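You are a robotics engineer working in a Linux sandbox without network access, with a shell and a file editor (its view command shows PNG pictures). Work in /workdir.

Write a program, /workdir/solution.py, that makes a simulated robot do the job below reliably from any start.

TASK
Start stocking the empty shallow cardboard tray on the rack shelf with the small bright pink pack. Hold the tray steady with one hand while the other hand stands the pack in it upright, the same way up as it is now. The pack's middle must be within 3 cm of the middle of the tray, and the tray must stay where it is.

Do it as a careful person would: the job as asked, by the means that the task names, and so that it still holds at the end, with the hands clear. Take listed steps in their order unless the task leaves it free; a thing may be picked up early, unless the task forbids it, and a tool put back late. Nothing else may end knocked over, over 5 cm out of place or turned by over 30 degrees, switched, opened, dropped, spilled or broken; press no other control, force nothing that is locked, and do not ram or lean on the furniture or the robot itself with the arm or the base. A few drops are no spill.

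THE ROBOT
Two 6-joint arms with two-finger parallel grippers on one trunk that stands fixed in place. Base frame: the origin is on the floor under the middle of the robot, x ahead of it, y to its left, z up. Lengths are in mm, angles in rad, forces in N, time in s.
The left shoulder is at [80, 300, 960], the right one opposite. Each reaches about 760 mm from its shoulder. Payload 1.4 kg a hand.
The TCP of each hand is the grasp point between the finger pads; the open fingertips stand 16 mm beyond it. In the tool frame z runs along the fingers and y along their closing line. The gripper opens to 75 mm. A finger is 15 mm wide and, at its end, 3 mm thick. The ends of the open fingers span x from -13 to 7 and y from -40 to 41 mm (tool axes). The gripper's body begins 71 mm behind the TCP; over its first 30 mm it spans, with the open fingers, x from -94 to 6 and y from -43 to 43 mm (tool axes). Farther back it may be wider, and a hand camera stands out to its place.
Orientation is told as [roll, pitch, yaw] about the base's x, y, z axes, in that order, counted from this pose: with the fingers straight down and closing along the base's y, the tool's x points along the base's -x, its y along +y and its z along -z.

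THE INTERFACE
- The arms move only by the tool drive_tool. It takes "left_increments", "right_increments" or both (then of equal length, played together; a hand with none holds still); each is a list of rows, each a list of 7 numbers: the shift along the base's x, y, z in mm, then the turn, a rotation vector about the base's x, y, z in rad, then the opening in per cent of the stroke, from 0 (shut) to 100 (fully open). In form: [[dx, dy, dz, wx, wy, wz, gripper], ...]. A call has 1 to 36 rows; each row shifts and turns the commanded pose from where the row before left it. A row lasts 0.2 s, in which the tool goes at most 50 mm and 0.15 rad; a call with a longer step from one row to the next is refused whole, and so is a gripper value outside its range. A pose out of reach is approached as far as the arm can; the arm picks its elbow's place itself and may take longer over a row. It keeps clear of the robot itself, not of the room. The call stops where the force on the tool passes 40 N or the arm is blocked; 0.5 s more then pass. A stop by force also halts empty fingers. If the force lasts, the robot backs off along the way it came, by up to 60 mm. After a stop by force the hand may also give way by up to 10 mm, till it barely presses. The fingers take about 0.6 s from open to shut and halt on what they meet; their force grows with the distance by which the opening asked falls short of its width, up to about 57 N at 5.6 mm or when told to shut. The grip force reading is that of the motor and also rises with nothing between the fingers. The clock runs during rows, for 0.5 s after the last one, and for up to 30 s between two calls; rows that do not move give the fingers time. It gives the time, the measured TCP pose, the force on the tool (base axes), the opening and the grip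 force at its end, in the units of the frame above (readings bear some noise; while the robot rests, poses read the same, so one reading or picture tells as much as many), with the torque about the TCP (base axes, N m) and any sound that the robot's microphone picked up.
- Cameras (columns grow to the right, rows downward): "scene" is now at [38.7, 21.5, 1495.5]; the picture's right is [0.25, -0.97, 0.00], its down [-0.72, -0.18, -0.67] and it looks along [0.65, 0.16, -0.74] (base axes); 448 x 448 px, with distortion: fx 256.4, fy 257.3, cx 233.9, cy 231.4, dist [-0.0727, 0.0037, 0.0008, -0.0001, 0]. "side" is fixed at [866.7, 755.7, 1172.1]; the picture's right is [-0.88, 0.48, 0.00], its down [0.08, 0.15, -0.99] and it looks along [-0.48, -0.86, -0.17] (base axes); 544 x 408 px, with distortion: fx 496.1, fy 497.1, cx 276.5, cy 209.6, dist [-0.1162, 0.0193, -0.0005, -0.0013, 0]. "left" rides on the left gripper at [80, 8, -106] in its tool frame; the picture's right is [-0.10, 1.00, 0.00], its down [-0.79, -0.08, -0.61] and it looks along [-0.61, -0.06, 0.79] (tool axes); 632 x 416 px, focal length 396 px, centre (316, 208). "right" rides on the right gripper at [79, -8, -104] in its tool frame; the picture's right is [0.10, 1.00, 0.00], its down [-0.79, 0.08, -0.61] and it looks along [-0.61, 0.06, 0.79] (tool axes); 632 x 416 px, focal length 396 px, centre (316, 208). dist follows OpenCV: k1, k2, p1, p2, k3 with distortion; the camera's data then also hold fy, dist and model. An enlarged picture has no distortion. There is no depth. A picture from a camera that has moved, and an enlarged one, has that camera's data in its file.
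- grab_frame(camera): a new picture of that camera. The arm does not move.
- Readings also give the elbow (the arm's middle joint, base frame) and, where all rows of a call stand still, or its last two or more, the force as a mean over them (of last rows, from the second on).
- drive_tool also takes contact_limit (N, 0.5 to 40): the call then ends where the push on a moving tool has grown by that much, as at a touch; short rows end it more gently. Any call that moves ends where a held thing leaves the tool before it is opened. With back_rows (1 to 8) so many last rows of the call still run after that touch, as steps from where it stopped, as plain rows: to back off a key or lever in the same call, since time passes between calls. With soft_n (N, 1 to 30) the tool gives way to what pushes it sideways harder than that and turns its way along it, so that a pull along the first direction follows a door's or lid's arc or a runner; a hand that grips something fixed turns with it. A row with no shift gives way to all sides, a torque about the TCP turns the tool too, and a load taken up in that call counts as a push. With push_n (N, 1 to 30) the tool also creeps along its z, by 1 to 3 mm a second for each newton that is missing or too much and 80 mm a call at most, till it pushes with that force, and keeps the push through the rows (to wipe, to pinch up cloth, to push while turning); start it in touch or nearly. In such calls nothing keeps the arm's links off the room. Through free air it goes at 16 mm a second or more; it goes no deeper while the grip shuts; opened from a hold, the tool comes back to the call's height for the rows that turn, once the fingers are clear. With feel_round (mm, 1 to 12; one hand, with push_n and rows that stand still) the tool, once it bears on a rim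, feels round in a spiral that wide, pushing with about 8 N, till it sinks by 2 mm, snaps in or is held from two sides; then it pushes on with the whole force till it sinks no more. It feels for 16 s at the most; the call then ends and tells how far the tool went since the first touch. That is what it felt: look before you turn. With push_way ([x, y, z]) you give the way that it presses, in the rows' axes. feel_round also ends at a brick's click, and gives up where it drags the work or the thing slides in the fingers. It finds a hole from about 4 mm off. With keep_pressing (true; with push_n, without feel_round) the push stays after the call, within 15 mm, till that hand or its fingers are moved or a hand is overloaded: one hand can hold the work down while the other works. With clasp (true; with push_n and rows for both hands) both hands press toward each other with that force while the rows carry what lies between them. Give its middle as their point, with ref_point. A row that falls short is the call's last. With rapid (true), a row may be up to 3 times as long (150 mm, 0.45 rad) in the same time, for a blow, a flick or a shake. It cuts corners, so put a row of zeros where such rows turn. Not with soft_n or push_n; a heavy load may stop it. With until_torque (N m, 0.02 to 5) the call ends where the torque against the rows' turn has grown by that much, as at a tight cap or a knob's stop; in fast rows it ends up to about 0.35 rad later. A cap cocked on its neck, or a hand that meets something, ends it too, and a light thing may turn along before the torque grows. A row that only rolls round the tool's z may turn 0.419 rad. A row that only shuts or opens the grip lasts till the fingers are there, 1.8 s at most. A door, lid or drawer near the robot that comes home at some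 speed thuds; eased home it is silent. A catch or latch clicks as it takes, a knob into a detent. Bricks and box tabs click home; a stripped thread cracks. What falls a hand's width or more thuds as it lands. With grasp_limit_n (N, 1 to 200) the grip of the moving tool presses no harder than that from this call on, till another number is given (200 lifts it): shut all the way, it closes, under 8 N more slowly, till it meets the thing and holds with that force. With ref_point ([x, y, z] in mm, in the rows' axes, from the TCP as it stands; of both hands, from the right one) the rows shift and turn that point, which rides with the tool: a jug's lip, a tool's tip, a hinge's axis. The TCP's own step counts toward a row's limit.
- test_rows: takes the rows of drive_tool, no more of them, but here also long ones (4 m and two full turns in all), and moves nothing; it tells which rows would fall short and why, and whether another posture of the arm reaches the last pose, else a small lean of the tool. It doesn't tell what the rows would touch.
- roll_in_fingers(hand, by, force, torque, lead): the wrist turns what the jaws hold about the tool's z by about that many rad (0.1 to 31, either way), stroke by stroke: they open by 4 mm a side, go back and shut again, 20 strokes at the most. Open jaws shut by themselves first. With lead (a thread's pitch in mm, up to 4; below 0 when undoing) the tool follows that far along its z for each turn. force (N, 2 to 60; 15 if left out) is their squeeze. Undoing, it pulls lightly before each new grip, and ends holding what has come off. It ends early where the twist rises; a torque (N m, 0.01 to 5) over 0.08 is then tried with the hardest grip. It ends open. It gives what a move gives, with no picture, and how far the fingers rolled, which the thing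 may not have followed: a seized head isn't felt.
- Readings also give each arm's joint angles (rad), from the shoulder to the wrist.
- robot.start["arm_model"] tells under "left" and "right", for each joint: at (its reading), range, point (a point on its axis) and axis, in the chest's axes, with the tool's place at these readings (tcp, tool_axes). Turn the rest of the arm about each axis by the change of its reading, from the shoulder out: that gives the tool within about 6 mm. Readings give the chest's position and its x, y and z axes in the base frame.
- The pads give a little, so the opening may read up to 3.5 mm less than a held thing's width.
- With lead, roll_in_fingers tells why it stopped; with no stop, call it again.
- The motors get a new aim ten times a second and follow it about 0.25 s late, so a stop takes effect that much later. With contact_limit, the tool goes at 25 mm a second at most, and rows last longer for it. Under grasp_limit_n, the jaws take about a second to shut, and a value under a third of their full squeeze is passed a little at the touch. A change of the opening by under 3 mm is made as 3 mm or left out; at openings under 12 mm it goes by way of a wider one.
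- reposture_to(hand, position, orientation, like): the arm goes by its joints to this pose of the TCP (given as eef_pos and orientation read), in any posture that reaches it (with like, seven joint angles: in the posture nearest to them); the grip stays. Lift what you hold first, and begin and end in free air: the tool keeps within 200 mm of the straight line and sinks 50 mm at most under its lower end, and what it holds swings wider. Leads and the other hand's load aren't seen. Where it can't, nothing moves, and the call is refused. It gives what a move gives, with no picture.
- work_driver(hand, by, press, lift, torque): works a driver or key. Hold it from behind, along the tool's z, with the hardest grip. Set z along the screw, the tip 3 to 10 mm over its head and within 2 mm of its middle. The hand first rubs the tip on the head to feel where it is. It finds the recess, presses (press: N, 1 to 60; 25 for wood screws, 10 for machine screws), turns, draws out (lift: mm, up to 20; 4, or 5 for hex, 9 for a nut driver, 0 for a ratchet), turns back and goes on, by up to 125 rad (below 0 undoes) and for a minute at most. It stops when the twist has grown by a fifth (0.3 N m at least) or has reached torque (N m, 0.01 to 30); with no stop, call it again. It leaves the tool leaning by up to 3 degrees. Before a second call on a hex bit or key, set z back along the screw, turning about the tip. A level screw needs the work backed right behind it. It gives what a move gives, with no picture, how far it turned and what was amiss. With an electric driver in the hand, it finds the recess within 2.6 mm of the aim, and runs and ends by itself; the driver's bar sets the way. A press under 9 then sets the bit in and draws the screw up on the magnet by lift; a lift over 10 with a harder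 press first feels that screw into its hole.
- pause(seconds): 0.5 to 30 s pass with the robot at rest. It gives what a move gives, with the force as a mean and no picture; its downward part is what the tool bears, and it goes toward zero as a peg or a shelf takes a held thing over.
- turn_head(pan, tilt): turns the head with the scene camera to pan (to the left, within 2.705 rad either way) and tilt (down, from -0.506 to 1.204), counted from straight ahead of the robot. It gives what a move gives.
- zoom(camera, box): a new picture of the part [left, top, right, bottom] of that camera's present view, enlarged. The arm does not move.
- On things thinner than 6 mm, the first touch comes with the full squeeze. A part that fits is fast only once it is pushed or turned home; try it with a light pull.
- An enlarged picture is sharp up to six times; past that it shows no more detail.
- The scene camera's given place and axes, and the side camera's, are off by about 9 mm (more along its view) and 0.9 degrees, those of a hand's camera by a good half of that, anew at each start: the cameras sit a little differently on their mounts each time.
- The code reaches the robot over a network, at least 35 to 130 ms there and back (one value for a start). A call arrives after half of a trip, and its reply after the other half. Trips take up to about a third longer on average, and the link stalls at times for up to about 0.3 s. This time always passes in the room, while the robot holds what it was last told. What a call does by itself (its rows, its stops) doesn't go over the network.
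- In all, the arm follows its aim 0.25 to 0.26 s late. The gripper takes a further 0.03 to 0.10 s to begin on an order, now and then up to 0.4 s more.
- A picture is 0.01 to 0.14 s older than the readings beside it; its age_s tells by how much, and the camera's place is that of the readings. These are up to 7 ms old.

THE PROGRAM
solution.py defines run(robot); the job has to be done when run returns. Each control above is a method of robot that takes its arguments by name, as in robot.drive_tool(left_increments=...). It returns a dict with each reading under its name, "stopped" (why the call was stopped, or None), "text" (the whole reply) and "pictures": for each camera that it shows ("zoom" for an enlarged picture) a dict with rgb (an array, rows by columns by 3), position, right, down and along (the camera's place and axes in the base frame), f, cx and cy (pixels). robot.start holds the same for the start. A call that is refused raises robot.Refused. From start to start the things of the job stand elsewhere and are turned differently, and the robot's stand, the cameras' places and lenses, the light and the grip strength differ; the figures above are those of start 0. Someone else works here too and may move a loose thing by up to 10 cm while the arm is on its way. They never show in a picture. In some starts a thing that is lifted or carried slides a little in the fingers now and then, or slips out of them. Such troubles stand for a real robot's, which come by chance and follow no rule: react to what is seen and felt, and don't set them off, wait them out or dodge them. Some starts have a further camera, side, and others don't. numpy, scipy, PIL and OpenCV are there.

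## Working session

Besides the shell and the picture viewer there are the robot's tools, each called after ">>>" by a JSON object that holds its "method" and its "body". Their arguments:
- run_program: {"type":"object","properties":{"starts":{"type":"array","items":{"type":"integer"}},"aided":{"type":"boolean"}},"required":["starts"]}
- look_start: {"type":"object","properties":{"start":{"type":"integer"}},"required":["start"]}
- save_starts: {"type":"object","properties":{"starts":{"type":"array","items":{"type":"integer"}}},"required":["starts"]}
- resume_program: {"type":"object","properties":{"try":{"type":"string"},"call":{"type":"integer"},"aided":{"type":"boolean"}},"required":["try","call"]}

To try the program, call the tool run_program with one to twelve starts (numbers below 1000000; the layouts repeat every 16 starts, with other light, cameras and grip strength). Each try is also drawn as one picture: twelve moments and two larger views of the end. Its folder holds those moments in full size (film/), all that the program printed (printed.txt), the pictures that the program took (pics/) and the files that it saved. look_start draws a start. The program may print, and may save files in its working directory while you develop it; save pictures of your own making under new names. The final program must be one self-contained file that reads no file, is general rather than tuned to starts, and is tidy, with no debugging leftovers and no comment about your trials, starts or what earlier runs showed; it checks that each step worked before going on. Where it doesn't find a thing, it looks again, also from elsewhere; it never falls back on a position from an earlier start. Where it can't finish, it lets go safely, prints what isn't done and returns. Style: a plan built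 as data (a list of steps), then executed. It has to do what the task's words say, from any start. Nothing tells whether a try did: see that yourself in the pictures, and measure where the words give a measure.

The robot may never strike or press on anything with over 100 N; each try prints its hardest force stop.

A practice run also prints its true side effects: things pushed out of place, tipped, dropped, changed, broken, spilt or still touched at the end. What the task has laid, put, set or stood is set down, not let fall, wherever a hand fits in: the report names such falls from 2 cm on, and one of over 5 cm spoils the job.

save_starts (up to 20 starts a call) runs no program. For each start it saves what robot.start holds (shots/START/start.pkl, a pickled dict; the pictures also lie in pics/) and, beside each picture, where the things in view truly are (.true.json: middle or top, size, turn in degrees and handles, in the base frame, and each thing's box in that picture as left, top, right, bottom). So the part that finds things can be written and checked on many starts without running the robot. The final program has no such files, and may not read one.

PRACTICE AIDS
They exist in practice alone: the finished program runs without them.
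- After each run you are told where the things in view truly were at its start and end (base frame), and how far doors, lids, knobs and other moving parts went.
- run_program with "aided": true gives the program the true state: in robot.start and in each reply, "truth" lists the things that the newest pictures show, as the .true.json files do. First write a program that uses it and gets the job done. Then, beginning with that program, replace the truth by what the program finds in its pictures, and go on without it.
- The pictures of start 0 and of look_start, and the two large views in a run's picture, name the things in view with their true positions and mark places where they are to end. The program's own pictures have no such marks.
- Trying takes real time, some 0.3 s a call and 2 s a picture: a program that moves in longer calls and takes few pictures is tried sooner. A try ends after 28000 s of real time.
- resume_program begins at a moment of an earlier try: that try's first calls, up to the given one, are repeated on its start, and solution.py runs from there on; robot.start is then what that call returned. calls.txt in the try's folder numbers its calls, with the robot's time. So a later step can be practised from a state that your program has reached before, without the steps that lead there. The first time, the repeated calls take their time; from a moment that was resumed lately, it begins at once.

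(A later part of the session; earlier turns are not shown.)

```bash
cd /workdir; sed -n 1,480p dev/main.py
```

```text
"""Stand the small pink pack in the middle of the cardboard tray while the other hand holds the tray.

The head camera finds both things; each hand's camera lines that hand up with them. A pack that is too far away
or lies across the arm is first pinched, drawn nearer and turned. Lengths are in mm and angles in rad.
A pose is (x, y, z, azimuth, pitch): the jaws close along a level line, and the fingers lean by pitch from
straight down toward azimuth.
"""
from collections import namedtuple
from itertools import product
from operator import itemgetter

import cv2
import numpy as np
from scipy.optimize import least_squares
from scipy.spatial.distance import cdist
from scipy.spatial.transform import Rotation

rad, norm = np.radians, np.linalg.norm

SHELF_Z = 872.0
TRAY = np.array([300.0, 160.0, 30.0])
TRAY_WALL, TRAY_FLOOR = 3.0, 4.0
PACK = np.array([73.0, 52.0, 59.0])
STROKE, GRIP_FORCE = 75.0, 15.0
ROUNDS = 8

UP = np.array([0.0, 0.0, 1.0])
SIDES = {"left": 1, "right": -1}
CORNERS = np.array(list(product((-1.0, 1.0), repeat=3)))
RING = np.array([[np.cos(a), np.sin(a)] for a in np.arange(16) * np.pi / 8])


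class Trouble(Exception):
    """A step did not work out."""


def require(condition, complaint):
    if not condition:
        raise Trouble(complaint)


# ------------------------------------------------------------------ geometry
def turn(vector):
    return cv2.Rodrigues(np.asarray(vector, float))[0]


def turn_between(a, b):
    return Rotation.from_matrix(b @ a.T).as_rotvec()


def heading(angle):
    return np.stack([np.cos(angle), np.sin(angle), np.zeros_like(angle)], -1)


def wrap(angle, period=2 * np.pi):
    return (angle + period / 2) % period - period / 2


def dot(a, b):
    return (a * b).sum(-1)


def grid(*ranges):
    return [values.ravel() for values in np.meshgrid(*ranges, indexing="ij")]


def poses_of(place, azimuth, pitch):
    return np.stack(np.broadcast_arrays(*np.moveaxis(place, -1, 0), azimuth, pitch), -1)


def tool_axes(pose):
    ahead, pitch = heading(pose[..., 3]), pose[..., 4:]
    x = -np.cos(pitch) * ahead - np.sin(pitch) * UP
    z = np.sin(pitch) * ahead - np.cos(pitch) * UP
    return np.stack([x, np.cross(z, x), z], -1)


def backed(pose, back, up, lean=0.0):
    """The pose drawn back against its azimuth and raised."""
    offset = -np.asarray(back)[..., None] * heading(pose[..., 3]) + np.asarray(up)[..., None] * UP
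    return poses_of(pose[..., :3] + offset, pose[..., 3], pose[..., 4] + lean)


def path(*poses, count=4):
    """Poses along straight legs through the given ones, on a new axis before the last."""
    poses = np.broadcast_arrays(*poses)
    legs = [a + (b - a) * k / count for a, b in zip(poses, poses[1:]) for k in range(count)]
    return np.stack(legs + [poses[-1]], -2)


def mirrored(*balls):
    return np.unique([[*(corner * ball[:3]), ball[3]] for ball in balls for corner in CORNERS], axis=0)


class Thing:
    """A thing that stands level. Its shape is the hull of some balls (x, y, z, radius) about its middle."""

    def __init__(self, size, balls, x, y, yaw, foot=SHELF_Z):
        self.size, self.balls, self.yaw, self.foot = size, balls, yaw, foot
        self.centre = np.array([x, y, foot + size[2] / 2])
        self.axes = turn(yaw * UP)

    def moved(self, dx, dy, dyaw, foot=None):
        x, y, _ = self.centre
        return Thing(self.size, self.balls, x + dx, y + dy, self.yaw + dyaw, foot or self.foot)

    def beside(self, points):
        """The level distance of points from the thing's footprint; below zero within it."""
        q = np.abs((points - self.centre) @ self.axes)[..., :2] - self.size[:2] / 2
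        return norm(np.maximum(q, 0), axis=-1) + np.minimum(q.max(-1), 0)

    def above(self, points):
        return np.maximum(points[..., 2] - self.foot - self.size[2], 0)


TRAY_BALLS = mirrored([*TRAY / 2, 0.0])
PACK_BALLS = mirrored([28.0, 19.4, 23.4, 6.8], [41.0, 14.0, 0.0, 0.0])


def room(tray, points, radii):
    """How far balls stay from the shelf and from the tray's floor and walls, at the least."""
    beside = tray.beside(points)
    wall = np.hypot(np.maximum(np.abs(beside + TRAY_WALL / 2) - TRAY_WALL / 2, 0), tray.above(points))
    floor = points[..., 2] - SHELF_Z - TRAY_FLOOR * (beside < 0)
    return (np.minimum(wall, floor) - radii).min(-1)


# ------------------------------------------------------------------ pictures
def disc(size):
    return cv2.getStructuringElement(cv2.MORPH_ELLIPSE, (size, size))


def opened(mask, size):
    return cv2.morphologyEx(mask.astype(np.uint8), cv2.MORPH_OPEN, disc(size)) > 0


def grown(mask, size):
    return cv2.dilate(mask.astype(np.uint8), disc(size)) > 0


def blobs(mask, least):
    """The connected parts of a mask with at least so many pixels, the largest first."""
    count, labels, stats, _ = cv2.connectedComponentsWithStats(mask.astype(np.uint8))
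    areas = stats[:, cv2.CC_STAT_AREA]
    return [labels == k for k in sorted(range(1, count), key=lambda k: -areas[k]) if areas[k] >= least]


def pixels_of(mask):
    return np.argwhere(mask)[:, ::-1].astype(float)


def filled(shape, points):
    hull = cv2.convexHull(np.clip(points, -5000, 5000).round().astype(np.int32))
    return cv2.fillConvexPoly(np.zeros(shape, np.uint8), hull, 1) > 0


def outside(polygon, points):
    """The signed distance of points from a convex polygon."""
    edges = np.roll(polygon, -1, 0) - polygon
    normals = np.column_stack([edges[:, 1], -edges[:, 0]]) / np.maximum(norm(edges, axis=1), 1e-9)[:, None]
    return (points @ normals.T - dot(polygon, normals)).max(1)


Match = namedtuple("Match", "thing shift twist met")
OUTLINE_WEIGHT = 80.0


class View:
    """A picture, its camera and its colours."""

    def __init__(self, picture):
        self.place = np.array(picture["position"], float)
        self.axes = np.column_stack([picture[key] for key in ("right", "down", "along")]).astype(float)
        self.focal = np.array([picture["f"], picture.get("fy", picture["f"])], float)
        self.middle = np.array([picture["cx"], picture["cy"]], float)
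        self.barrel = picture["dist"][0] if "dist" in picture else 0.0

        smooth = cv2.GaussianBlur(np.asarray(picture["rgb"], np.float32) / 255, (0, 0), 0.9)
        red, green, blue = cv2.split(smooth)
        self.hue, saturation, self.value = cv2.split(cv2.cvtColor(smooth, cv2.COLOR_RGB2HSV))
        self.shape, light = self.value.shape, np.percentile(self.value, 75)
        warmth = (red - blue) / (self.value + 0.02)
        self.red = red - green
        self.tint = self.red / (red + green + 0.03)
        self.purple = (blue - green) / np.maximum(self.red, 0.01)
        self.brown = opened((self.hue > 18) & (self.hue < 60) & (warmth > 0.18) & (self.value > 0.07), 3)
        self.pink = (self.tint > 0.2) & (np.abs(self.purple - 0.5) < 0.3) & (self.value > 0.5 * light)
        self.border = np.pad(np.zeros(np.subtract(self.shape, 6), bool), 3, constant_values=True)
        self.black = opened((self.value < 0.45 * light) & (warmth < 0.15) & (saturation < 0.5), 5)
        self.gripper = np.zeros(self.shape, bool)

    def project(self, points, shift=(0, 0, 0), twist=(0, 0, 0)):
        local = (points - self.place - shift) @ (turn(twist) @ self.axes)
        depth = np.maximum(local[..., 2:], 5.0)
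        flat = local[..., :2] / depth
        return self.middle + self.focal * flat * (1 + self.barrel * dot(flat, flat)[..., None]), depth

    def on_level(self, pixels, z):
        flat = (np.atleast_2d(pixels) - self.middle) / self.focal
        flat = flat / (1 + self.barrel * dot(flat, flat)[:, None])
        rays = np.column_stack([flat, np.ones(len(flat))]) @ self.axes.T
        return self.place + rays * (z - self.place[2]) / np.minimum(rays[:, 2:], -1e-3)

    def silhouette(self, thing, shift=(0, 0, 0), twist=(0, 0, 0), margin=0.0):
        pixels, depth = self.project(thing.centre + thing.balls[:, :3] @ thing.axes.T, shift, twist)
        radii = (thing.balls[:, 3:] + margin) * self.focal[0] / depth
        if radii.any():
            pixels = (pixels[:, None] + RING * radii[:, None]).reshape(-1, 2)
        return pixels[cv2.convexHull(pixels.astype(np.float32), returnPoints=False)[:, 0]]

    def around(self, thing, margin):
        """The region of the picture within margin (mm) of a thing."""
        return filled(self.shape, self.silhouette(thing, margin=margin))

    def edge(self, mask, hidden=False):
        """Points on a mask's edge where nothing cuts the thing off."""
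        contours = cv2.findContours(mask.astype(np.uint8), cv2.RETR_EXTERNAL, cv2.CHAIN_APPROX_NONE)[0]
        points = np.concatenate([*contours, np.zeros((0, 1, 2), int)])[:, 0]
        points = points[~(grown(self.gripper | hidden, 13) | self.border)[points[:, 1], points[:, 0]]]
        return points[::len(points) // 250 + 1].astype(float)

    def tray_edge(self, tray):
        """The edge of the cardboard about where the tray is expected. Wood, which is redder, is left out."""
        expected, region = self.around(tray, 0), self.around(tray, 70)
        if (self.brown & expected).sum() < 600:
            return np.zeros((0, 2))
        card = opened(self.brown & region & (self.hue > np.median(self.hue[self.brown & expected]) - 8), 3)
        parts = [blob for blob in blobs(card, 600) if expected[blob].mean() > 0.3]
        return self.edge(np.any([np.zeros(self.shape, bool), *parts], 0), ~region)

    def pack_edge(self, pack, tray, margin):
        """The edge of what is pink within margin (mm) of a pack. Dark red, which is less purple, is left out,
        and so are the edges of the white print and of tray walls that stand in front."""
        region = self.around(pack, margin)
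        seed = self.pink & region
        if seed.sum() < 60:
            return np.zeros((0, 2))
        seed &= self.value >= np.percentile(self.value[seed], 60)
        mask = region & (self.red > 0.18 * np.median(self.red[seed])) & (self.purple > np.median(self.purple[seed]) - 0.12)
        mask &= self.tint > 0.2 * np.median(self.tint[seed])
        parts = [blob for blob in blobs(opened(mask, 5), 30) if (blob & seed).sum() > 0.02 * seed.sum()]
        if not parts:
            return np.zeros((0, 2))
        mask &= grown(np.any(parts, 0), 5)
        return self.edge(filled(self.shape, pixels_of(mask)), ~grown(mask, 21) | self.walls_before(pack, tray))

    def walls_before(self, pack, tray):
        """The region of the tray's walls that stand between the camera and the pack."""
        region = np.zeros(self.shape, bool)
        camera, middle = (np.array([self.place, pack.centre]) - tray.centre) @ tray.axes
        for axis, side in product((0, 1), (-1, 1)):
            if (side * camera[axis] > TRAY[axis] / 2) != (side * middle[axis] > TRAY[axis] / 2):
                wall = CORNERS[CORNERS[:, axis] == side] * (TRAY / 2 + [0, 0, 6])
                region |= filled(self.shape, self.project(tray.centre + wall @ tray.axes.T)[0])
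        return region & self.brown

    def match(self, thing, outline, scales, thing_spread=(0, 0, 0), camera_spread=(0,) * 6):
        """Fit a thing's silhouette to an outline, from coarse to fine scales (mm). The thing (x, y, yaw) and the
        camera (shift, twist) give way by their spreads. met is the share of the outline that the fit meets."""
        if len(outline) < 30:
            return Match(thing, np.zeros(3), np.zeros(3), 0.0)
        spread = np.concatenate([thing_spread, camera_spread])
        loose, pixel = spread > 0, norm(thing.centre - self.place) / self.focal[0]

        def unpack(x):
            values = np.zeros(9)
            values[loose] = x * spread[loose]
            return thing.moved(*values[:3]), values[3:6], values[6:]

        def misses(x):
            return (outside(self.silhouette(*unpack(x)), outline) + 0.5) * pixel

        def residuals(x, scale):
            miss = misses(x) / scale
            return np.concatenate([np.sign(miss) * np.sqrt(np.log1p(miss ** 2) * OUTLINE_WEIGHT / len(miss)), x])

        x = np.zeros(loose.sum())
        for scale in scales:
            x = least_squares(residuals, x, args=(scale,), max_nfev=25).x
        return Match(*unpack(x), np.mean(np.exp(-0.5 * (misses(x) / (2 * scales[-1])) ** 2)))

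    def fingertips(self):
        """The pixels of the two open fingertips in a hand camera's picture, or None."""
        width = self.shape[1]
        fingers = [blob for blob in blobs(self.black, 3000) if blob[-3:].any()]
        tips = []
        for start, stop in ((width // 5, width // 2), (width // 2, 4 * width // 5)):
            found = pixels_of(np.any(fingers, 0)[:, start:stop]) + [start, 0] if fingers else []
            if not len(found):
                return None
            top = found[:, 1].min()
            tips.append([found[found[:, 1] < top + 6, 0].mean(), top])
        return np.array(tips)


class Head:
    """The head camera. Its height and tilt are put right by the tray, which lies level and has a known size."""

    def __init__(self, robot):
        self.robot, self.gaze = robot, None
        self.shift, self.twist = np.zeros(3), np.zeros(3)

    def placed(self, picture):
        view = View(picture)
        view.place, view.axes = view.place + self.shift, turn(self.twist) @ view.axes
        return view

    def wide(self, gaze):
        if gaze != self.gaze:
            self.robot.turn_head(pan=gaze[0], tilt=gaze[1])
            self.gaze = gaze
        return self.placed(self.robot.grab_frame(camera="scene")["pictures"]["scene"])

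    def close(self, wide, thing, margin):
        pixels, limit = wide.silhouette(thing, margin=margin), np.array(wide.shape[::-1])
        low, high = pixels.min(0), pixels.max(0)
        half = np.clip((high - low).max() / 2, limit.max() / 12, limit.min() / 2)
        middle = np.clip((low + high) / 2, half, limit - half)
        box = [int(value) for value in (*(middle - half), *(middle + half))]
        return self.placed(self.robot.zoom(camera="scene", box=box)["pictures"]["zoom"])

    def find_tray(self, wide, level):
        best, best_overlap = None, 0.6
        for blob in blobs(wide.brown, 600)[:8]:
            spots = wide.on_level(pixels_of(blob), SHELF_Z + TRAY[2] / 2)[:, :2]
            (x, y), sides, angle = cv2.minAreaRect(spots.astype(np.float32))
            if not (200 < x < 1000 and abs(y) < 700 and 150 < max(sides) < 450):
                continue
            for yaw in (rad(angle), rad(angle + 90)):
                tray = wide.match(Thing(TRAY, TRAY_BALLS, x, y, yaw), wide.edge(blob), (24, 6), (60, 60, 0.4)).thing
                expected = wide.around(tray, 0)
                overlap = (expected & blob).sum() / (expected | blob).sum()
                if overlap > best_overlap:
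                    best, best_overlap = tray, overlap
        if best is None:
            return None
        view = self.close(wide, best, 20)
        camera = np.array([3, 3, 10, 0.007, 0.007, 0]) * level
        found = view.match(best, view.tray_edge(best), (8, 3, 1), (20, 20, 0.1), camera)
        if found.met < 0.6:
            return None
        self.shift, self.twist = self.shift + found.shift, self.twist + found.twist
        wide.place, wide.axes = wide.place + found.shift, turn(found.twist) @ wide.axes
        return found.thing

    def find_pack(self, wide, tray):
        for blob in blobs(grown(wide.pink & (wide.purple > 0.3), 5), 80)[:4]:
            middle = wide.on_level(pixels_of(blob).mean(0), SHELF_Z + PACK[2] / 2)[0]
            if not (200 < middle[0] < 1100 and abs(middle[1]) < 700):
                continue
            guess = Thing(PACK, PACK_BALLS, *middle[:2], 0.0, SHELF_Z + TRAY_FLOOR * (tray.beside(middle) < 0))
            view = self.close(wide, guess, 30)
            edge = view.pack_edge(guess, tray, 30)
            fits = [view.match(guess.moved(0, 0, yaw), edge, (6, 1.5), (30, 30, 0.5)) for yaw in rad(range(0, 180, 30))]
            found = max(fits, key=lambda fit: fit.met)
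            if found.met > 0.6:
                return found.thing
        return None


# ------------------------------------------------------------------ the arms
UPPER_ARM, FOREARM, WRIST_LINK = 264.0, 252.2, 74.0
FULL_STRETCH = UPPER_ARM + FOREARM - 3
WRIST_IN_TOOL = np.array([-43.6, 0.0, -166.5])
FINGERTIPS = np.array([[5.0, -38.5, 16.0], [5.0, 38.5, 16.0]])
FINGER_CORNERS = np.array([[x, y, z] for x, z, thick in ((7, 17, 4), (-5, 17, 4), (7, -60, 26), (-94, -55, 26))
                           for y in (0, thick)], float)
PALM_CORNERS = CORNERS * [52, 45, 12] + [-43, 0, -70]
FINGER_BALLS = np.array([[3.5, 39.5, 13, 3], [-2, 39.5, 13, 3], [2, 42, -2, 5], [0, 45, -18, 7], [-2, 48, -36, 10],
                         [-4, 52, -58, 14], [-45, 52, -55, 16], [-84, 46, -62, 12]])
BODY_BALLS = np.array([[-44, 0, -95, 40], [-44, 0, -155, 36], [-79, 52, -63, 19], [-79, -52, -63, 19],
                       [-4, 33, -80, 12], [-4, -33, -80, 12], *([x, 0, -118, 8] for x in (15, 35, 55))], float)
CAMERA_BLOCK = np.array([84.0, 8.0, -118.0])


class Hand:
    """One arm. Its true pose is its reading plus the shift and twist that its camera has found."""

    def __init__(self, robot, name):
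        self.robot, self.name, self.side = robot, name, SIDES[name]
        self.base = np.array([60.0, 300.0 * self.side, 960.0])
        self.parked = np.array([245.0, 450.0 * self.side, SHELF_Z + 140, rad(39) * self.side, rad(18)])
        self.shift, self.twist, self.mishaps = np.zeros(3), np.eye(3), []
        self.note(robot.start)
        self.command, self.grip = self.read, STROKE
        view = View(robot.start["pictures"][name])
        self.told_lens = self.read[1].T @ (view.place - self.read[0])
        self.lens, self.lens_axes = self.told_lens, self.read[1].T @ view.axes
        block = CAMERA_BLOCK * [1, self.side, 1] + 5.5 * CORNERS @ self.lens_axes.T
        self.balls = np.vstack([BODY_BALLS, np.c_[block, np.full(8, 6.0)]])

    # what the arm can do
    def bearing(self, point):
        return np.arctan2(point[..., 1] - self.base[1], point[..., 0] - self.base[0])

    def distance(self, point):
        return norm((point - self.base)[..., :2], axis=-1)

    def as_read(self, pose):
        return pose[..., :3] - self.shift, self.twist.T @ tool_axes(pose)

    def posture(self, place, axes):
        """For readings: the reach that is left (mm; below zero out of reach), shoulder, elbow and forearm's end."""
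        wrist, along = place + axes @ WRIST_IN_TOOL, axes[..., 2]
        ahead = heading(self.bearing(wrist))
        shoulder = self.base + 20 * ahead

        def direction(angle):
            return np.sin(angle)[..., None] * ahead + np.cos(angle)[..., None] * UP

        link = np.arctan2(dot(along, ahead), along[..., 2]) % (2 * np.pi)
        span = wrist - WRIST_LINK * direction(link) - shoulder
        stretch = norm(span, axis=-1)
        bend = np.arccos(np.clip((stretch ** 2 - UPPER_ARM ** 2 - FOREARM ** 2) / (2 * UPPER_ARM * FOREARM), -1, 1))
        upper = np.arctan2(dot(span, ahead), span[..., 2]) - bend * FOREARM / (UPPER_ARM + FOREARM)
        roll = np.arccos(np.clip(dot(direction(link + np.pi / 2), axes[..., 0]), -1, 1))
        swing = np.arcsin(np.clip(np.abs(dot(along, np.cross(UP, ahead))), 0, 1))
        joints = [1.48 - np.abs(link - upper - bend - 0.243), 1.4 - swing, 1.95 - roll, 2.7 - bend]
        left = np.minimum(FULL_STRETCH - stretch, 200 * np.min(joints, 0))
        return left, shoulder, shoulder + UPPER_ARM * direction(upper), shoulder + span

    def within_reach(self, place, axes):
        _, shoulder, _, end = self.posture(place, axes)
        return place - (end - shoulder) * max(1 - FULL_STRETCH / norm(end - shoulder), 0), axes

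    def reach(self, pose):
        return self.posture(*self.as_read(pose))[0]

    def body(self, pose, opening=STROKE):
        """The hand as balls: their middles at the poses, and their radii."""
        finger = FINGER_BALLS - [0, (STROKE - opening) / 2, 0, 0]
        balls = np.vstack([finger, finger * [1, -1, 1, 1], self.balls])
        return pose[..., None, :3] + balls[:, :3] @ np.swapaxes(tool_axes(pose), -1, -2), balls[:, 3]

    def limb(self, pose, opening=STROKE):
        """The hand, the forearm and the wrist's outer motor as balls."""
        (points, radii), (_, _, elbow, end) = self.body(pose, opening), self.posture(pose[..., :3], tool_axes(pose))
        wrist = pose[..., :3] + tool_axes(pose) @ WRIST_IN_TOOL
        motor = wrist + np.cross(wrist - end, np.cross(UP, heading(self.bearing(wrist))))
        points = np.concatenate([points, path(elbow, end), motor[..., None, :]], -2)
        return points, np.r_[radii, 40, 34, 34, 36, 52, 34]

    # moving
    def note(self, reply):
        axes = Rotation.from_euler("xyz", reply[self.name + "_orientation"]).as_matrix() @ np.diag([-1, 1, -1])
        self.read = np.array(reply[self.name + "_eef_pos"], float), axes
        self.opening = reply[self.name + "_opening"]

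    @property
    def pose(self):
        _, closing, along = (self.twist @ self.read[1]).T
        azimuth = np.arctan2(-closing[0], closing[1])
        return poses_of(self.read[0] + self.shift, azimuth, np.arctan2(along @ heading(azimuth), -along[2]))

    def drive(self, stations, rest, **options):
        """Go through stations (place and axes as they would read). The command keeps the lead that it has on the
        reading. False where the gripper ends the call for a lost load: with a soft load, only a look tells."""
        lead, lead_turn = self.command[0] - self.read[0], self.command[1] @ self.read[1].T
        commands = [self.command] + [self.within_reach(place + lead, lead_turn @ axes) for place, axes in stations]
        rows, percent = [], float(100 * self.grip / STROKE)
        for (place, axes), (next_place, next_axes) in zip(commands, commands[1:]):
            shift, spin = next_place - place, turn_between(axes, next_axes)
            count = int(max(norm(shift) / 48, norm(spin) / 0.145)) + 1
            rows += [[*map(float, shift / count), *map(float, spin / count), percent]] * count
        rows += [[0.0] * 6 + [percent]] * rest
        for first in range(0, len(rows), 36):
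            reply = self.robot.drive_tool(**{self.name + "_increments": rows[first:first + 36]}, **options)
            self.note(reply)
            if reply["stopped"] or "out of reach" in reply["text"]:
                self.command, why = self.read, reply["stopped"] or "out of reach"
                require("left the tool" in why or not stations, f"the {self.name} hand did not get through: {why}")
                return False
        self.command = commands[-1]
        return True

    def go(self, *poses, step=35.0):
        """Move through poses along straight legs, by about step (mm) a row."""
        legs, at = [], self.pose
        for pose in poses:
            count = int(max(norm(pose[:3] - at[:3]), 300 * norm(pose[3:] - at[3:])) / step) + 1
```

```bash
cd /workdir; sed -n 481,1000p dev/main.py
```

```text
            legs += list(path(at, pose, count=count)[1:])
            at = pose
        return self.drive([self.as_read(pose) for pose in legs], rest=2)

    def settle(self, pose, within=2.5, tries=6):
        """Make up for the joints' friction until the hand has got to the pose."""
        place, axes = self.within_reach(*self.as_read(pose))
        for gain in np.linspace(0.9, 0.7, tries):
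            shift, spin = place - self.read[0], turn_between(self.read[1], axes)
            if norm(shift) < within and norm(spin) < 0.007 * within:
                return
            self.drive([(self.read[0] + gain * shift, turn(gain * spin) @ self.read[1])], rest=1)
        require(norm(place - self.read[0]) < 9, f"the {self.name} hand does not get to its place")

        self.grip = opening
        if not self.drive([], rest=4, grasp_limit_n=GRIP_FORCE):
            self.drive([], rest=3)

    # seeing
    def look(self):
        """A picture from the hand's camera, placed by all that is known of the hand."""
        view = View(self.robot.grab_frame(camera=self.name)["pictures"][self.name])
        axes = view.axes @ self.lens_axes.T
        self.read = view.place - axes @ self.told_lens, axes
        return self.placed(view)

    def placed(self, view):
        axes = self.twist @ self.read[1]
        view.place, view.axes = self.read[0] + self.shift + axes @ self.lens, axes @ self.lens_axes
        finger = FINGER_CORNERS + [0, self.opening / 2, 0]
        parts = [view.place + (part - self.lens) @ axes.T for part in (finger, finger * [1, -1, 1], PALM_CORNERS)]
        view.gripper = np.any([filled(view.shape, view.project(part)[0]) for part in parts], 0)
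        return view

    def find_lens(self, view):
        """Find the camera's place on the hand from where it sees the open fingertips."""
        seen = view.fingertips()
        if seen is None:
            return False

        def residuals(offset):
            local = (FINGERTIPS - self.told_lens - offset) @ self.lens_axes
            return np.r_[(view.middle + view.focal * local[:, :2] / local[:, 2:] - seen).ravel(), offset / 5]

        best = least_squares(residuals, np.zeros(3))
        if np.abs(best.fun[:4]).max() > 4 or norm(best.x) > 22:
            return False
        self.lens = self.told_lens + best.x
        self.placed(view)
        return True

    def correct(self, view, found):
        """Take over that the camera was found shifted and twisted from its place in the view."""
        self.twist = turn(found.twist) @ self.twist
        self.shift = view.place + found.shift - self.twist @ self.read[1] @ self.lens - self.read[0]


# ------------------------------------------------------------------ choosing poses
Grip = namedtuple("Grip", "hand look near at opening")
Stocking = namedtuple("Stocking", "cost grip put hold")
Drawing = namedtuple("Drawing", "cost promise grip begin end pack")
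first = itemgetter(0)
CARRY_HEIGHT = 44.0
DRAW_HEIGHT = 7.0
SQUARE_OPENING = 42.0
WALL_OPENING = 44.0


def short_of(value, wanted):
    """A cost that grows as value falls under wanted, and is infinite below zero."""
    return np.where(value < 0, np.inf, np.maximum(1 - value / wanted, 0) ** 2)


def way_cost(hand, tray, way, reach=12.0, clear=14.0, opening=STROKE):
    """The cost of ways (poses along the last axis but one) by reach, by room and by mishaps on them."""
    least = room(tray, *hand.body(way, opening)).min(-1)
    mishaps = sum(np.exp(-norm((way - pose) / [40, 40, 40, 0.3, 0.3], axis=-1) ** 2).max(-1) for pose in hand.mishaps)
    return 1.5 * short_of(hand.reach(way).min(-1), reach) + 4 * short_of(least - 5, clear) + 1.5 * mishaps


def approach(at, steep):
    """The pose to look from and the one from which the fingers move in."""
    lean = -np.clip(at[..., 4] - rad(40), 0, rad(12))
    return backed(at, 115.0, 65.0, lean), backed(at, np.where(steep, 32.0, 55.0), np.where(steep, 42.0, 28.0))


def cheapest(costs, count):
    order = np.argsort(costs)[:count]
    return order[np.isfinite(costs[order])]


def square_poses(hand, centre, yaw, foot, askew, back, height, pitch):
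    """Poses that take packs by their broad faces, and the cost of the grips as such."""
    bearing = hand.bearing(centre)
    place = centre * [1, 1, 0] + (foot + height)[..., None] * UP
    azimuth = bearing + wrap(yaw - bearing, np.pi)
    at = poses_of(place - back[..., None] * heading(azimuth), azimuth + askew, pitch)
    return at, (askew / rad(11)) ** 2 + (back / 12) ** 2 + ((height - 40) / 7) ** 2 + ((pitch - rad(35)) / rad(22)) ** 2


def square_grips(hand, pack, tray):
    """The grips by which the pack can be carried, the best first, each with its cost."""
    askew, back, height, pitch, steep = grid(rad([-14, -7, 0, 7, 14]), [3.0, 12.0], [40.0, 45.0],
                                             rad(np.arange(10, 58, 2)), [False, True])
    at, costs = square_poses(hand, pack.centre, pack.yaw, pack.foot, askew, back, height, pitch)
    look, near = approach(at, steep)
    costs = costs + 0.3 * steep + way_cost(hand, tray, path(look, near, at, lifted(hand, at, pack.foot)))
    return [(costs[k], Grip(hand, look[k], near[k], at[k], SQUARE_OPENING)) for k in cheapest(costs, 400)]


def lifted(hand, at, foot):
    inward = np.clip(hand.reach(at) - 20, -12, 0)[..., None] * heading(hand.bearing(at))
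    return poses_of(at[..., :3] + inward + (SHELF_Z + CARRY_HEIGHT - foot) * UP, at[..., 3], at[..., 4])


def taken_along(at, pack, centre, spin):
    """Where the hand at pose at must go for the pack that it holds to turn by spin and get to centre."""
    x, y, z = np.moveaxis(at[..., :3] - pack.centre, -1, 0)
    offset = np.stack(np.broadcast_arrays(x * np.cos(spin) - y * np.sin(spin), x * np.sin(spin) + y * np.cos(spin), z), -1)
    return poses_of(centre + offset, at[..., 3] + spin, at[..., 4])


def over_tray(put):
    return backed(put, 0.0, CARRY_HEIGHT - TRAY_FLOOR)


def way_out(put):
    return backed(put, 30.0, 45.0), backed(put, 90.0, 100.0)


def put_poses(grip, pack, tray):
    """The poses in which a grip stands the pack in the tray's middle, the best first, each with its cost."""
    hand, swing = grip.hand, rad(np.arange(-60, 61, 12))
    centre = tray.centre * [1, 1, 0] + (SHELF_Z + TRAY_FLOOR + PACK[2] / 2) * UP
    put = taken_along(grip.at, pack, centre, hand.bearing(centre) + swing - grip.at[3])
    way = path(lifted(hand, grip.at, pack.foot), over_tray(put), put, *way_out(put))
    costs = (swing / rad(45)) ** 2 + way_cost(hand, tray, way, reach=20.0, clear=18.0)
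    return [(costs[k], put[k]) for k in cheapest(costs, len(costs))]


def tray_holds(hand, tray):
    """The poses in which the hand pinches a wall of the tray, the best first, each with its cost."""
    wall, share, pitch = grid(np.arange(4), np.linspace(-1, 1, 7), rad(np.arange(8, 49, 5)))
    outward = tray.yaw + wall * np.pi / 2
    depth, length = TRAY[wall % 2] / 2 - TRAY_WALL / 2, TRAY[1 - wall % 2] / 2 - 30
    place = tray.centre + depth[:, None] * heading(outward) + (share * length)[:, None] * heading(outward + np.pi / 2)
    place[:, 2] = SHELF_Z + 12 + 16 * np.cos(pitch) + 6.5 * np.sin(pitch)
    bearing = hand.bearing(place)
    at = poses_of(place, bearing + wrap(outward + np.pi / 2 - bearing, np.pi), pitch)
    look, near = backed(at, 60.0, 85.0, -np.maximum(pitch - rad(28), 0)), backed(at, 8.0, 36.0)
    costs = way_cost(hand, tray, path(look, near, at, count=3), 25.0, 2.0, WALL_OPENING)
    costs += 0.4 * share ** 2 + ((pitch - rad(22)) / rad(20)) ** 2 + ((at[:, 3] - bearing) / rad(70)) ** 2
    return [(costs[k], Grip(hand, look[k], near[k], at[k], 1.5)) for k in cheapest(costs, 80)]


def hold_costs(holds, pack, grip, put):
    """What the holds cost with the room that they leave for the pack and for the arm that carries it."""
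    other, poses = holds[0][1].hand, np.array([(hold.look, hold.near, hold.at) for _, hold in holds])
    points, radii = other.body(poses, WALL_OPENING)
    from_pack = (np.hypot(pack.beside(points), pack.above(points)) - radii).min((-1, -2))
    hand = grip.hand
    way = np.vstack([path(hand.parked, grip.look, grip.at, count=3),
                     path(lifted(hand, grip.at, pack.foot), over_tray(put), put, *way_out(put), hand.parked, count=3)])
    (ours, our_radii), (theirs, their_radii) = other.limb(poses[:, 2], TRAY_WALL), hand.limb(way)
    theirs = np.concatenate([theirs, theirs + other.shift - hand.shift])  # as they are, and as the robot reads them
    gaps = cdist(ours.reshape(-1, 3), theirs.reshape(-1, 3)).reshape(*ours.shape[:2], *theirs.shape[:2])
    apart = ((gaps - their_radii).min((-1, -2)) - our_radii).min(-1)
    crowding = 2 * short_of(from_pack - 12, 30.0) + 4 * short_of(apart, 57.0) + 4 * short_of(apart, 22.0)
    return np.array([cost for cost, _ in holds]) + crowding


def choose_stocking(hands, pack, tray, limit=np.inf):
    """The grip, the pose in the tray and the hold of the tray that go together best, or None if all cost over limit."""
    carries, best = [], None
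    for hand, other in (hands, hands[::-1]):
        grips = {}
        for cost, grip in square_grips(hand, pack, tray):
            grips.setdefault(grip.at[4] // rad(4), (cost, grip))
        holds = tray_holds(other, tray) if grips else []
        carries += [(grip_cost + cost, grip, put, holds) for grip_cost, grip in grips.values() if holds
                    for cost, put in put_poses(grip, pack, tray)]
    for carry_cost, grip, put, holds in sorted(carries, key=first):
        holds = [hold for hold in holds if carry_cost + first(hold) < limit]
        costs = carry_cost + hold_costs(holds, pack, grip, put) if holds else [np.inf]
        if min(costs) < limit:
            limit, best = min(costs), Stocking(min(costs), grip, put, holds[np.argmin(costs)][1])
    return best


def near_part(pack, azimuth):
    """For fingers that come along azimuth: how far ahead of the pack's middle and to its left their tips
    should be to have its near end or corner between them, and how wide that part is."""
    rim = (PACK_BALLS[PACK_BALLS[:, 3] > 0][:, None, :2] + RING * PACK_BALLS[:, 3].max()).reshape(-1, 2)
    rim = rim[cv2.convexHull(rim.astype(np.float32), returnPoints=False)[:, 0]]
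    rim = path(rim, np.roll(rim, 1, 0), count=30).reshape(-1, 2) @ turn((pack.yaw - azimuth) * UP)[:2, :2].T
    for depth in np.arange(38, 15, -1):
        part = rim[rim[:, 0] < rim[:, 0].min() + depth, 1]
        if np.ptp(part) < 61:
            break
    return rim[:, 0].min() + depth, (part.min() + part.max()) / 2, np.ptp(part)


def pinches(hand, pack, tray):
    """The grips on the pack's near end or corner by which it can be drawn along, each with its cost."""
    found = []
    for azimuth in hand.bearing(pack.centre) + rad(np.arange(-60, 61, 5)):
        askew = abs(wrap(pack.yaw - azimuth, np.pi))
        if askew > rad(54):
            continue
        ahead, left, width = near_part(pack, azimuth)
        shy, height, pitch, steep = grid([0.0, 5.0, 10.0], [40.0, 45.0, 50.0], rad(np.arange(10, 66, 2)), [False, True])
        place = pack.centre + (ahead - 14 - shy)[:, None] * heading(azimuth) + left * heading(azimuth + np.pi / 2)
        place[:, 2] = pack.foot + height
        at = poses_of(place, azimuth, pitch)
        look, near = approach(at, steep)
        costs = way_cost(hand, tray, path(look, near, at)) + 0.3 * steep + (shy / 6) ** 2 + ((height - 40) / 7) ** 2
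        costs += (askew / rad(42)) ** 4 + ((pitch - rad(35)) / rad(22)) ** 2
        found += [(costs[k], Grip(hand, look[k], near[k], at[k], 0.72 * width - 0.8 * shy[k])) for k in cheapest(costs, 2)]
    return found


def drawings(hand, pack, tray):
    """The ways in which the hand can pinch the pack and take it nearer, the most promising first."""
    distance, direction, spin = grid([0.0, 25.0, 50.0, 75.0, 100.0], rad([-75, -50, -25, 0, 25, 50, 75]),
                                     rad(np.arange(-80, 81, 10)))
    centre = pack.centre - distance[:, None] * heading(hand.bearing(pack.centre) + direction)
    at, costs = square_poses(hand, centre[:, None], pack.yaw + spin[:, None], pack.foot, 0.0, np.array(3.0),
                             np.array(41.0), rad(np.arange(25, 58, 4)))
    promise = (costs + way_cost(hand, tray, path(approach(at, False)[1], at, count=2), 25.0, 22.0)).min(-1)
    promise = np.minimum(promise, 8 + hand.distance(centre) / 30)
    rim = pack.centre + pack.balls[pack.balls[:, 2] <= 0, :3] @ pack.axes.T
    swept = taken_along(poses_of(rim, 0.0, 0.0), pack, centre[:, None], spin[:, None])[..., :3]
    free = np.abs(tray.beside(path(rim, swept)[..., 1:, :])).min((-1, -2)) - 12
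    effort = (distance / 110) ** 2 + (spin / rad(100)) ** 2 + (direction / rad(120)) ** 2 + 1.0 * (distance == 0)
    on_free_shelf = (centre[:, 0] <= pack.centre[0]) & (centre[:, 0] >= min(pack.centre[0], tray.centre[0]))
    effort += 2 * short_of(free, 30.0) + np.where(on_free_shelf, 0, np.inf)
    grips = sorted(pinches(hand, pack, tray), key=first)[:12]
    if not grips:
        return []
    at = np.array([grip.at for _, grip in grips])[:, None]
    end = taken_along(at, pack, centre, spin)
    begin = backed(at + 0.3 * (taken_along(at, pack, centre, 0 * spin) - at), 0.0, DRAW_HEIGHT)
    ways = path(begin, backed(end, 0.0, DRAW_HEIGHT), end, way_out(end)[0], count=3)
    costs = effort + [cost + way_cost(hand, tray, way, reach=6.0) for (cost, _), way in zip(grips, ways)]
    return [Drawing(costs[g, k], promise[k], grips[g][1], begin[g, k], end[g, k],
                    pack.moved(*(centre[k] - pack.centre)[:2], spin[k]))
            for k in cheapest(costs.min(0) + promise, 150) for g in [costs[:, k].argmin()]]


def choose_drawing(hands, pack, tray, limit=np.inf):
    """The drawing that costs least together with the stocking that can follow it, or None if all cost over limit."""
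    best = None
    for hand in hands:
        tried = []
        for drawing in drawings(hand, pack, tray):
            if len(tried) < 8 and drawing.cost < limit and all(norm(drawing.pack.centre - old) > 30 for old in tried):
                tried.append(drawing.pack.centre)
                stocking = choose_stocking(hands, drawing.pack, tray, limit - drawing.cost)
                cost = drawing.cost + (stocking.cost if stocking else 20 + drawing.promise)
                if cost < limit:
                    limit, best = cost, drawing
    return best


# ------------------------------------------------------------------ the steps
GAZES = [(0.0, 0.9), (0.3, 0.85), (-0.3, 0.85), (0.0, 0.7)]
SAFE_Z = SHELF_Z + 130
Load = namedtuple("Load", "hand pose pack offset")


def spread(shift, twist):
    return np.repeat([shift, rad(twist)], 3)


class Job:
    """What is known of the scene, and the steps that the plans are made of."""

    def __init__(self, robot):
        self.head = Head(robot)
        self.hands = [Hand(robot, name) for name in SIDES]
        self.tray = self.pack = self.load = None

    def park(self, hand):
        """Open the hand, raise it off the shelf and take it out of the way."""
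        self.load = None
        if hand.grip < STROKE:
            hand.set_grip(min(hand.grip + 20, STROKE))
        pose, legs = hand.pose, []
        if pose[2] < SAFE_Z:
            rise = SAFE_Z - pose[2]
            legs = [backed(pose, 0.6 * rise * np.sin(pose[4]), rise)]
        if legs or norm(pose[:3] - hand.parked[:3]) > 40:
            hand.go(*legs, hand.parked, step=45.0)
        if hand.grip < STROKE:
            hand.set_grip(STROKE)

    def survey(self):
        """Find the tray and the pack with the head camera."""
        for gaze in GAZES:
            wide = self.head.wide(gaze)
            tray = self.head.find_tray(wide, level=self.tray is None)
            self.tray = tray or self.tray
            self.pack = tray and self.head.find_pack(wide, tray)
            if self.pack:
                return
        raise Trouble("the pink pack was not found" if self.tray else "the tray was not found")

    def line_up(self, hand):
        """Find where the hand truly is from its camera's look at its fingertips and at the tray."""
        bearing, distance = hand.bearing(self.tray.centre), hand.distance(self.tray.centre)
        for back, swing in ((150, 0.0), (120, 0.15), (180, -0.15)):
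            place = hand.base * [1, 1, 0] + max(distance - back, 250) * heading(bearing) + (SHELF_Z + 143) * UP
            hand.go(poses_of(place, bearing + swing * hand.side, rad(25)), step=45.0)
            view = hand.look()
            if hand.find_lens(view):
                found = view.match(self.tray, view.tray_edge(self.tray), (25, 8, 3, 1), camera_spread=spread(15, 3))
                if found.met > 0.65 and norm(hand.shift + found.shift) < 50 and norm(found.twist) < rad(12):
                    hand.correct(view, found)
                    return
        raise Trouble(f"the {hand.name} hand's camera does not find the tray")

    def see_tray(self, hand, tolerance):
        view = hand.look()
        found = view.match(self.tray, view.tray_edge(self.tray), (tolerance, 8, 3, 1),
                           camera_spread=spread(tolerance / 5, tolerance / 14))
        require(found.met > 0.6 and norm(found.shift) < tolerance, "the tray is not where it was")
        return view, found

    def see_pack(self, hand, tolerance):
        view = hand.look()
        edge = view.pack_edge(self.pack, self.tray, 30)
        found = view.match(self.pack, edge, (20, 5, 1.5), camera_spread=spread(10, 0))
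        require(found.met > 0.6 and norm(found.shift) < tolerance, "the pack is not where it was")
        return view, found

    def close_in(self, grip, see):
        """Bring the open fingers round a thing, aiming anew at each station."""
        hand = grip.hand
        hand.go(grip.look, step=45.0)
        hand.correct(*see(hand, 35))
        hand.go(grip.near, step=25.0)
        hand.settle(grip.near, within=3.0)
        hand.correct(*see(hand, 17))
        hand.settle(grip.near, within=3.0)
        hand.go(grip.at, step=15.0)
        hand.settle(grip.at)
        hand.correct(*see(hand, 12))
        hand.settle(grip.at)

    def hold_tray(self, grip):
        grip.hand.set_grip(WALL_OPENING)
        self.close_in(grip, self.see_tray)
        grip.hand.set_grip(grip.opening)
        self.see_tray(grip.hand, 12)

    def take_pack(self, grip):
        self.close_in(grip, self.see_pack)
        grip.hand.set_grip(grip.opening)
        self.load = Load(grip.hand, grip.hand.pose, self.pack, np.zeros(5))
        self.check_load()

    def check_load(self):
        """See that the pack is in the fingers, and note the offset that makes up for its sliding in them."""
        hand, gripped, pack, _ = self.load
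        view, pose = hand.look(), hand.pose
        spin = pose[3] - gripped[3]
        centre = pose[:3] + turn(spin * UP) @ (pack.centre - gripped[:3])
        pack = pack.moved(*(centre - pack.centre)[:2], spin, centre[2] - PACK[2] / 2)
        found = view.match(pack, view.pack_edge(pack, self.tray, 30), (12, 5, 2), (0, 0, 0.2), spread(8, 0))
        held = found.met > 0.5 and norm(found.shift) < 25
        self.load = self.load._replace(offset=np.r_[found.shift, 0, 0]) if held else None
        require(held, "the pack has slipped out of the fingers")

    def carry(self, *poses):
        hand = self.load.hand
        for pose in poses:
            for _ in range(4):
                if hand.go(pose + self.load.offset, step=20.0):
                    break
                self.check_load()
            hand.settle(pose + self.load.offset, within=3.0)
            self.check_load()

    def set_down(self, pose):
        hand, pose = self.load.hand, backed(pose + self.load.offset, 0.0, -1.0)
        hand.go(pose, step=10.0)
        hand.settle(pose, within=3.0, tries=2)
        hand.set_grip(STROKE)
        self.load = None
        hand.go(*way_out(pose), step=20.0)

    def note_mishap(self):
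        """Later plans rather keep away from where the hands are now."""
        for hand in self.hands:
            hand.mishaps.append(hand.pose)

    def is_done(self):
        return norm((self.pack.centre - self.tray.centre)[:2]) < 20


# ------------------------------------------------------------------ the plans
Step = namedtuple("Step", "name action arguments")


def clearing_plan(job):
    return [Step(f"clearing the {hand.name} hand", job.park, [hand]) for hand in job.hands]


def looking_plan(job):
    return [Step("finding the tray and the pack", job.survey, [])]


def lining_up_plan(job):
    return [Step(f"lining up the {hand.name} hand", action, [hand])
            for hand in job.hands for action in (job.line_up, job.park)]


def stocking_plan(job, stocking):
    _, grip, put, hold = stocking
    return [Step("holding the tray", job.hold_tray, [hold]),
            Step("taking the pack", job.take_pack, [grip]),
            Step("carrying the pack", job.carry, [lifted(grip.hand, grip.at, job.pack.foot), over_tray(put)]),
            Step("standing the pack in the tray", job.set_down, [put]),
            Step("clearing the hand", job.park, [grip.hand]),
            Step("letting go of the tray", job.park, [hold.hand])]


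def drawing_plan(job, drawing):
    return [Step("pinching the pack", job.take_pack, [drawing.grip]),
            Step("drawing the pack nearer", job.carry, [drawing.begin, backed(drawing.end, 0.0, DRAW_HEIGHT)]),
            Step("setting the pack down", job.set_down, [drawing.end])]


def working_plan(job):
    """Stock the tray at once where that is easy, or no harder than with drawing the pack nearer first."""
    stocking = choose_stocking(job.hands, job.pack, job.tray)
    cost = stocking.cost if stocking else np.inf
    drawing = choose_drawing(job.hands, job.pack, job.tray, cost - 2) if cost > 7 else None
    if drawing:
        return drawing_plan(job, drawing)
    if stocking:
        return stocking_plan(job, stocking)
    return [Step("choosing a grip", require, [False, "no hand can get at the pack"])]


def putting_back_plan(job):
    hand, gripped, pack, _ = job.load
    above = lifted(hand, gripped, pack.foot)
    return [Step("carrying the pack back", job.carry, [backed(hand.pose, 0.0, above[2] - hand.pose[2]), above]),
            Step("putting the pack back", job.set_down, [gripped])]


def execute(robot, plan):
    """Do the steps in their order. The first that fails is reported and ends the plan."""
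    for step in plan:
        try:
            step.action(*step.arguments)
        except (Trouble, robot.Refused) as trouble:
            print(f"Trouble in {step.name}: {trouble}.")
            return False
    return True


def run(robot):
    job = Job(robot)
    for rounds_left in reversed(range(ROUNDS + 1)):
        cleared = [execute(robot, [step]) for step in clearing_plan(job)]
        if not (all(cleared) and execute(robot, looking_plan(job))):
            continue
        if job.is_done():
            print("Done: the pack stands in the middle of the tray.")
            return
        if rounds_left and execute(robot, lining_up_plan(job)) and not execute(robot, working_plan(job)):
            job.note_mishap()
        if job.load:
            execute(robot, putting_back_plan(job))
    print("Not done: the pack does not stand in the middle of the tray.")
```

```bash
cd /workdir; cat dev/hooks.py dev/fault.py dev/f1.py dev/lg.sh dev/ed.py; for s in 240 211; do echo == $s; cat runs/028_start$s/printed.txt | head -20; done
```

```text
# ---------------- practice-only logging
import traceback
deg=np.degrees
TRUE={}; LAST=[{}]; VERBOSE=[0]; NPIC=[0]; NCALL=[0]
def log(*a): _print(*a,file=open('log.txt','a'))
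def fp(p): return f"({p[0]:.0f},{p[1]:.0f},h{p[2]-872:.0f} az{deg(p[3]):.0f} p{deg(p[4]):.0f})"
def fa(a):
    if isinstance(a,Grip): return f"{a.hand.name} at{fp(a.at)} o{a.opening:.0f}"
    if isinstance(a,Hand): return a.name
    if isinstance(a,np.ndarray) and a.shape==(5,): return fp(a)
    if isinstance(a,Thing): return f"[{a.centre[0]:.0f},{a.centre[1]:.0f},{a.centre[2]:.0f} y{deg(wrap(a.yaw,np.pi)):.0f}]"
    return str(a) if isinstance(a,(int,float,str,type(None))) else '.'
def tr(): return ' '.join(f"{k[0].upper()}{[round(x) for x in t['centre']]}{t.get('yaw','')}" for k,t in TRUE.items() if k in('liner pack','cardboard tray'))
class Proxy:
    def __init__(s,r): s._r=r; s.start=r.start; s.Refused=r.Refused
    def __getattr__(s,n):
        f=getattr(s._r,n)
        def g(**k):
            r=f(**k); NCALL[0]+=1; LAST[0]=r
            if 'sound' in r.get('text',''): log('      sound',NCALL[0],[l for l in r['text'].split('\n') if 'sound' in l])
            for t in r.get('truth') or []: TRUE[t['name']]=t
            if r.get('stopped') or 'out of reach' in r.get('text',''): log('      !!',NCALL[0],r['stopped'] or [l for l in r['text'].split('\n') if 'out of reach' in l])
            if VERBOSE[0] and n=='drive_tool':
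                h='left' if 'left_increments' in k else 'right'; log(f'         c{NCALL[0]}',r[h+'_eef_pos'],r[h+'_opening'],r[h+'_grasp_force'],tr())
            return r
        return g
def _wrap(cls,name,after):
    f=getattr(cls,name)
    def g(self,*a,**k):
        r=f(self,*a,**k); after(self,r,*a,**k); return r
    setattr(cls,name,g)
_wrap(View,'match',lambda s,r,t,m,sc,*a,**k: s.shape[1]==632 and log(f"      #{NCALL[0]} match {'tray' if t.size is TRAY else 'pack'} met{r.met:.2f} shift{r.shift.round(1)} twist{deg(r.twist).round(1)} y{deg(wrap(r.thing.yaw,np.pi)):.0f} {tr()}"))
def _overlay(v,r,t,m,*a,**k):
    if True: __import__('pickle').dump(dict(pic=dict(rgb=v.rgb,position=v.place,right=v.axes[:,0],down=v.axes[:,1],along=v.axes[:,2],f=v.focal[0],cx=v.middle[0],cy=v.middle[1]),gripper=np.packbits(v.gripper),thing=(*t.centre[:2],t.yaw,t.foot),args=(a,k),true=TRUE.get('liner pack')),open(f'view_{NCALL[0]:03d}.pkl','wb'))
    if v.shape[1]!=632: return
    im=v.rgb.copy()
    cv2.polylines(im,[v.silhouette(t).round().astype(np.int32)],True,(0,0,255))
    cv2.polylines(im,[v.silhouette(r.thing,r.shift,r.twist).round().astype(np.int32)],True,(0,255,0))
    for x in m.astype(int): cv2.circle(im,tuple(x.tolist()),1,(255,255,0))
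    cv2.putText(im,str(NCALL[0]),(5,20),0,.7,(255,255,255),2); cv2.imwrite(f'fit_{NCALL[0]:03d}.jpg',im[...,::-1])
_wrap(View,'match',_overlay)
_wrap(View,'__init__',lambda s,r,p: setattr(s,'rgb',np.ascontiguousarray(p['rgb'])))
_wrap(Hand,'find_lens',lambda s,r,v: log('      lens',r,(s.lens-s.told_lens).round(1)))
_wrap(Hand,'correct',lambda s,r,v,f: log('        ->',s.name,s.shift.round(1),deg(turn_between(np.eye(3),s.twist)).round(1)))
_wrap(Hand,'settle',lambda s,r,p,**k: log(f"      #{NCALL[0]} settle err",(s.pose[:3]-p[:3]).round(1),deg(s.pose[3:]-p[3:]).round(1)))
_wrap(Hand,'set_grip',lambda s,r,*a,**k: log(f"      #{NCALL[0]} grip",s.name,a,s.opening,'F',LAST[0].get(s.name+'_grasp_force'),fp(s.pose),tr()))
_wrap(Job,'survey',lambda s,r: log('      survey tray',fa(s.tray),'pack',fa(s.pack),tr()))
_execute=execute
def execute(robot,plan):
    for st in plan:
        log(f"#{NCALL[0]} {st.name}:",*[fa(a) for a in st.arguments])
        VERBOSE[0]=st.name[:5] in('carry','stand','drawi','setti')
        if not _execute(robot,[st]): return False
    return True
_print=print
def print(*a,**k):
    _print(*a,**k)
    if not k: log('PRINT',*a)
_run=run
def run(robot):
    try: _run(Proxy(robot))
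    except Exception: log(traceback.format_exc()); raise

# practice-only faults; KIND is chosen by layout from FAULTS
ROUNDS=6
_F={'used':False}
def kind(job):
    if 'k' not in _F:
        c=TRUE['cardboard tray']['centre']; _F['k']=FAULTS[min(FAULTS,key=lambda p:np.hypot(p[0]-c[0],p[1]-c[1]))]; log('FAULT',_F['k'])
    return _F['k']
_carry=Job.carry
def carry(self,*poses):
    k=kind(self)
    if k[0]=='drop' and not _F['used'] and poses[0][2]>SHELF_Z+70:
        _F['used']=True; h=self.load.hand; _carry(self,poses[0]); p=poses[0]+k[1]*(poses[1]-poses[0]); h.go(p); h.settle(p,within=5); g=h.grip
        h.set_grip(62.); h.set_grip(g); log('FAULT dropped',tr()); return _carry(self,poses[1])
    return _carry(self,*poses)
Job.carry=carry
_wp=working_plan
def working_plan(job):
    k=kind(job)
    if k[0]=='move' and not _F['used']: _F['used']=True; job.pack=job.pack.moved(*k[1:])
    plan=_wp(job)
    if k[0]=='off' and not _F['used'] and len(plan)>3:
        _F['used']=True; d=np.r_[job.tray.axes[:2,:2]@k[1:],0,0,0]; plan[2].arguments[1]+=d; plan[3].arguments[0]=plan[3].arguments[0]+d
    return plan
FAULTS={(525,88):('drop',0.0),(450,-3):('drop',0.5),(454,7):('drop',0.75),(536,116):('drop',0.6),(443,13):('off',45,0),(530,66):('off',-20,-25),(425,-175):('move',-20,50,0.3),(487,-61):('move',15,-18,0.2)}
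#!/bin/sh
# condensed log
grep -v -e '  ->' -e 'lens True' -e 'clearing the' -e 'lining up the.*: \(left\|right\)$' -e 'finding the' $1/log.txt | sed -e 's/  */ /g' -e 's/twist\[[-0. ]*\]//' -e 's/, /,/g' | cut -c1-${2:-150}
class Ed:
    def __init__(s,f='main.py'): s.f=f; s.s=open(f).read()
    def __call__(s,a,b,n=1):
        assert s.s.count(a)==n,(a,s.s.count(a)); s.s=s.s.replace(a,b); open(s.f,'w').write(s.s)
    def span(s,a,b,new):
        i=s.s.index(a); j=s.s.index(b,i) if b else len(s.s); s.s=s.s[:i]+new+s.s[j:]; open(s.f,'w').write(s.s)
== 240
Trouble in carrying the pack: the pack has slipped out of the fingers.
Trouble in holding the tray: the tray is not where it was.
Trouble in lining up the left hand: the left hand's camera does not find the tray.
Trouble in lining up the left hand: the left hand's camera does not find the tray.
Trouble in lining up the left hand: the left hand's camera does not find the tray.
Trouble in lining up the left hand: the left hand's camera does not find the tray.
Not done: the pack does not stand in the middle of the tray.
== 211
Trouble in lining up the left hand: the left hand's camera does not find the tray.
Trouble in lining up the left hand: the left hand's camera does not find the tray.
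Trouble in lining up the left hand: the left hand's camera does not find the tray.
Trouble in lining up the left hand: the left hand's camera does not find the tray.
Trouble in lining up the left hand: the left hand's camera does not find the tray.
Not done: the pack does not stand in the middle of the tray.
```

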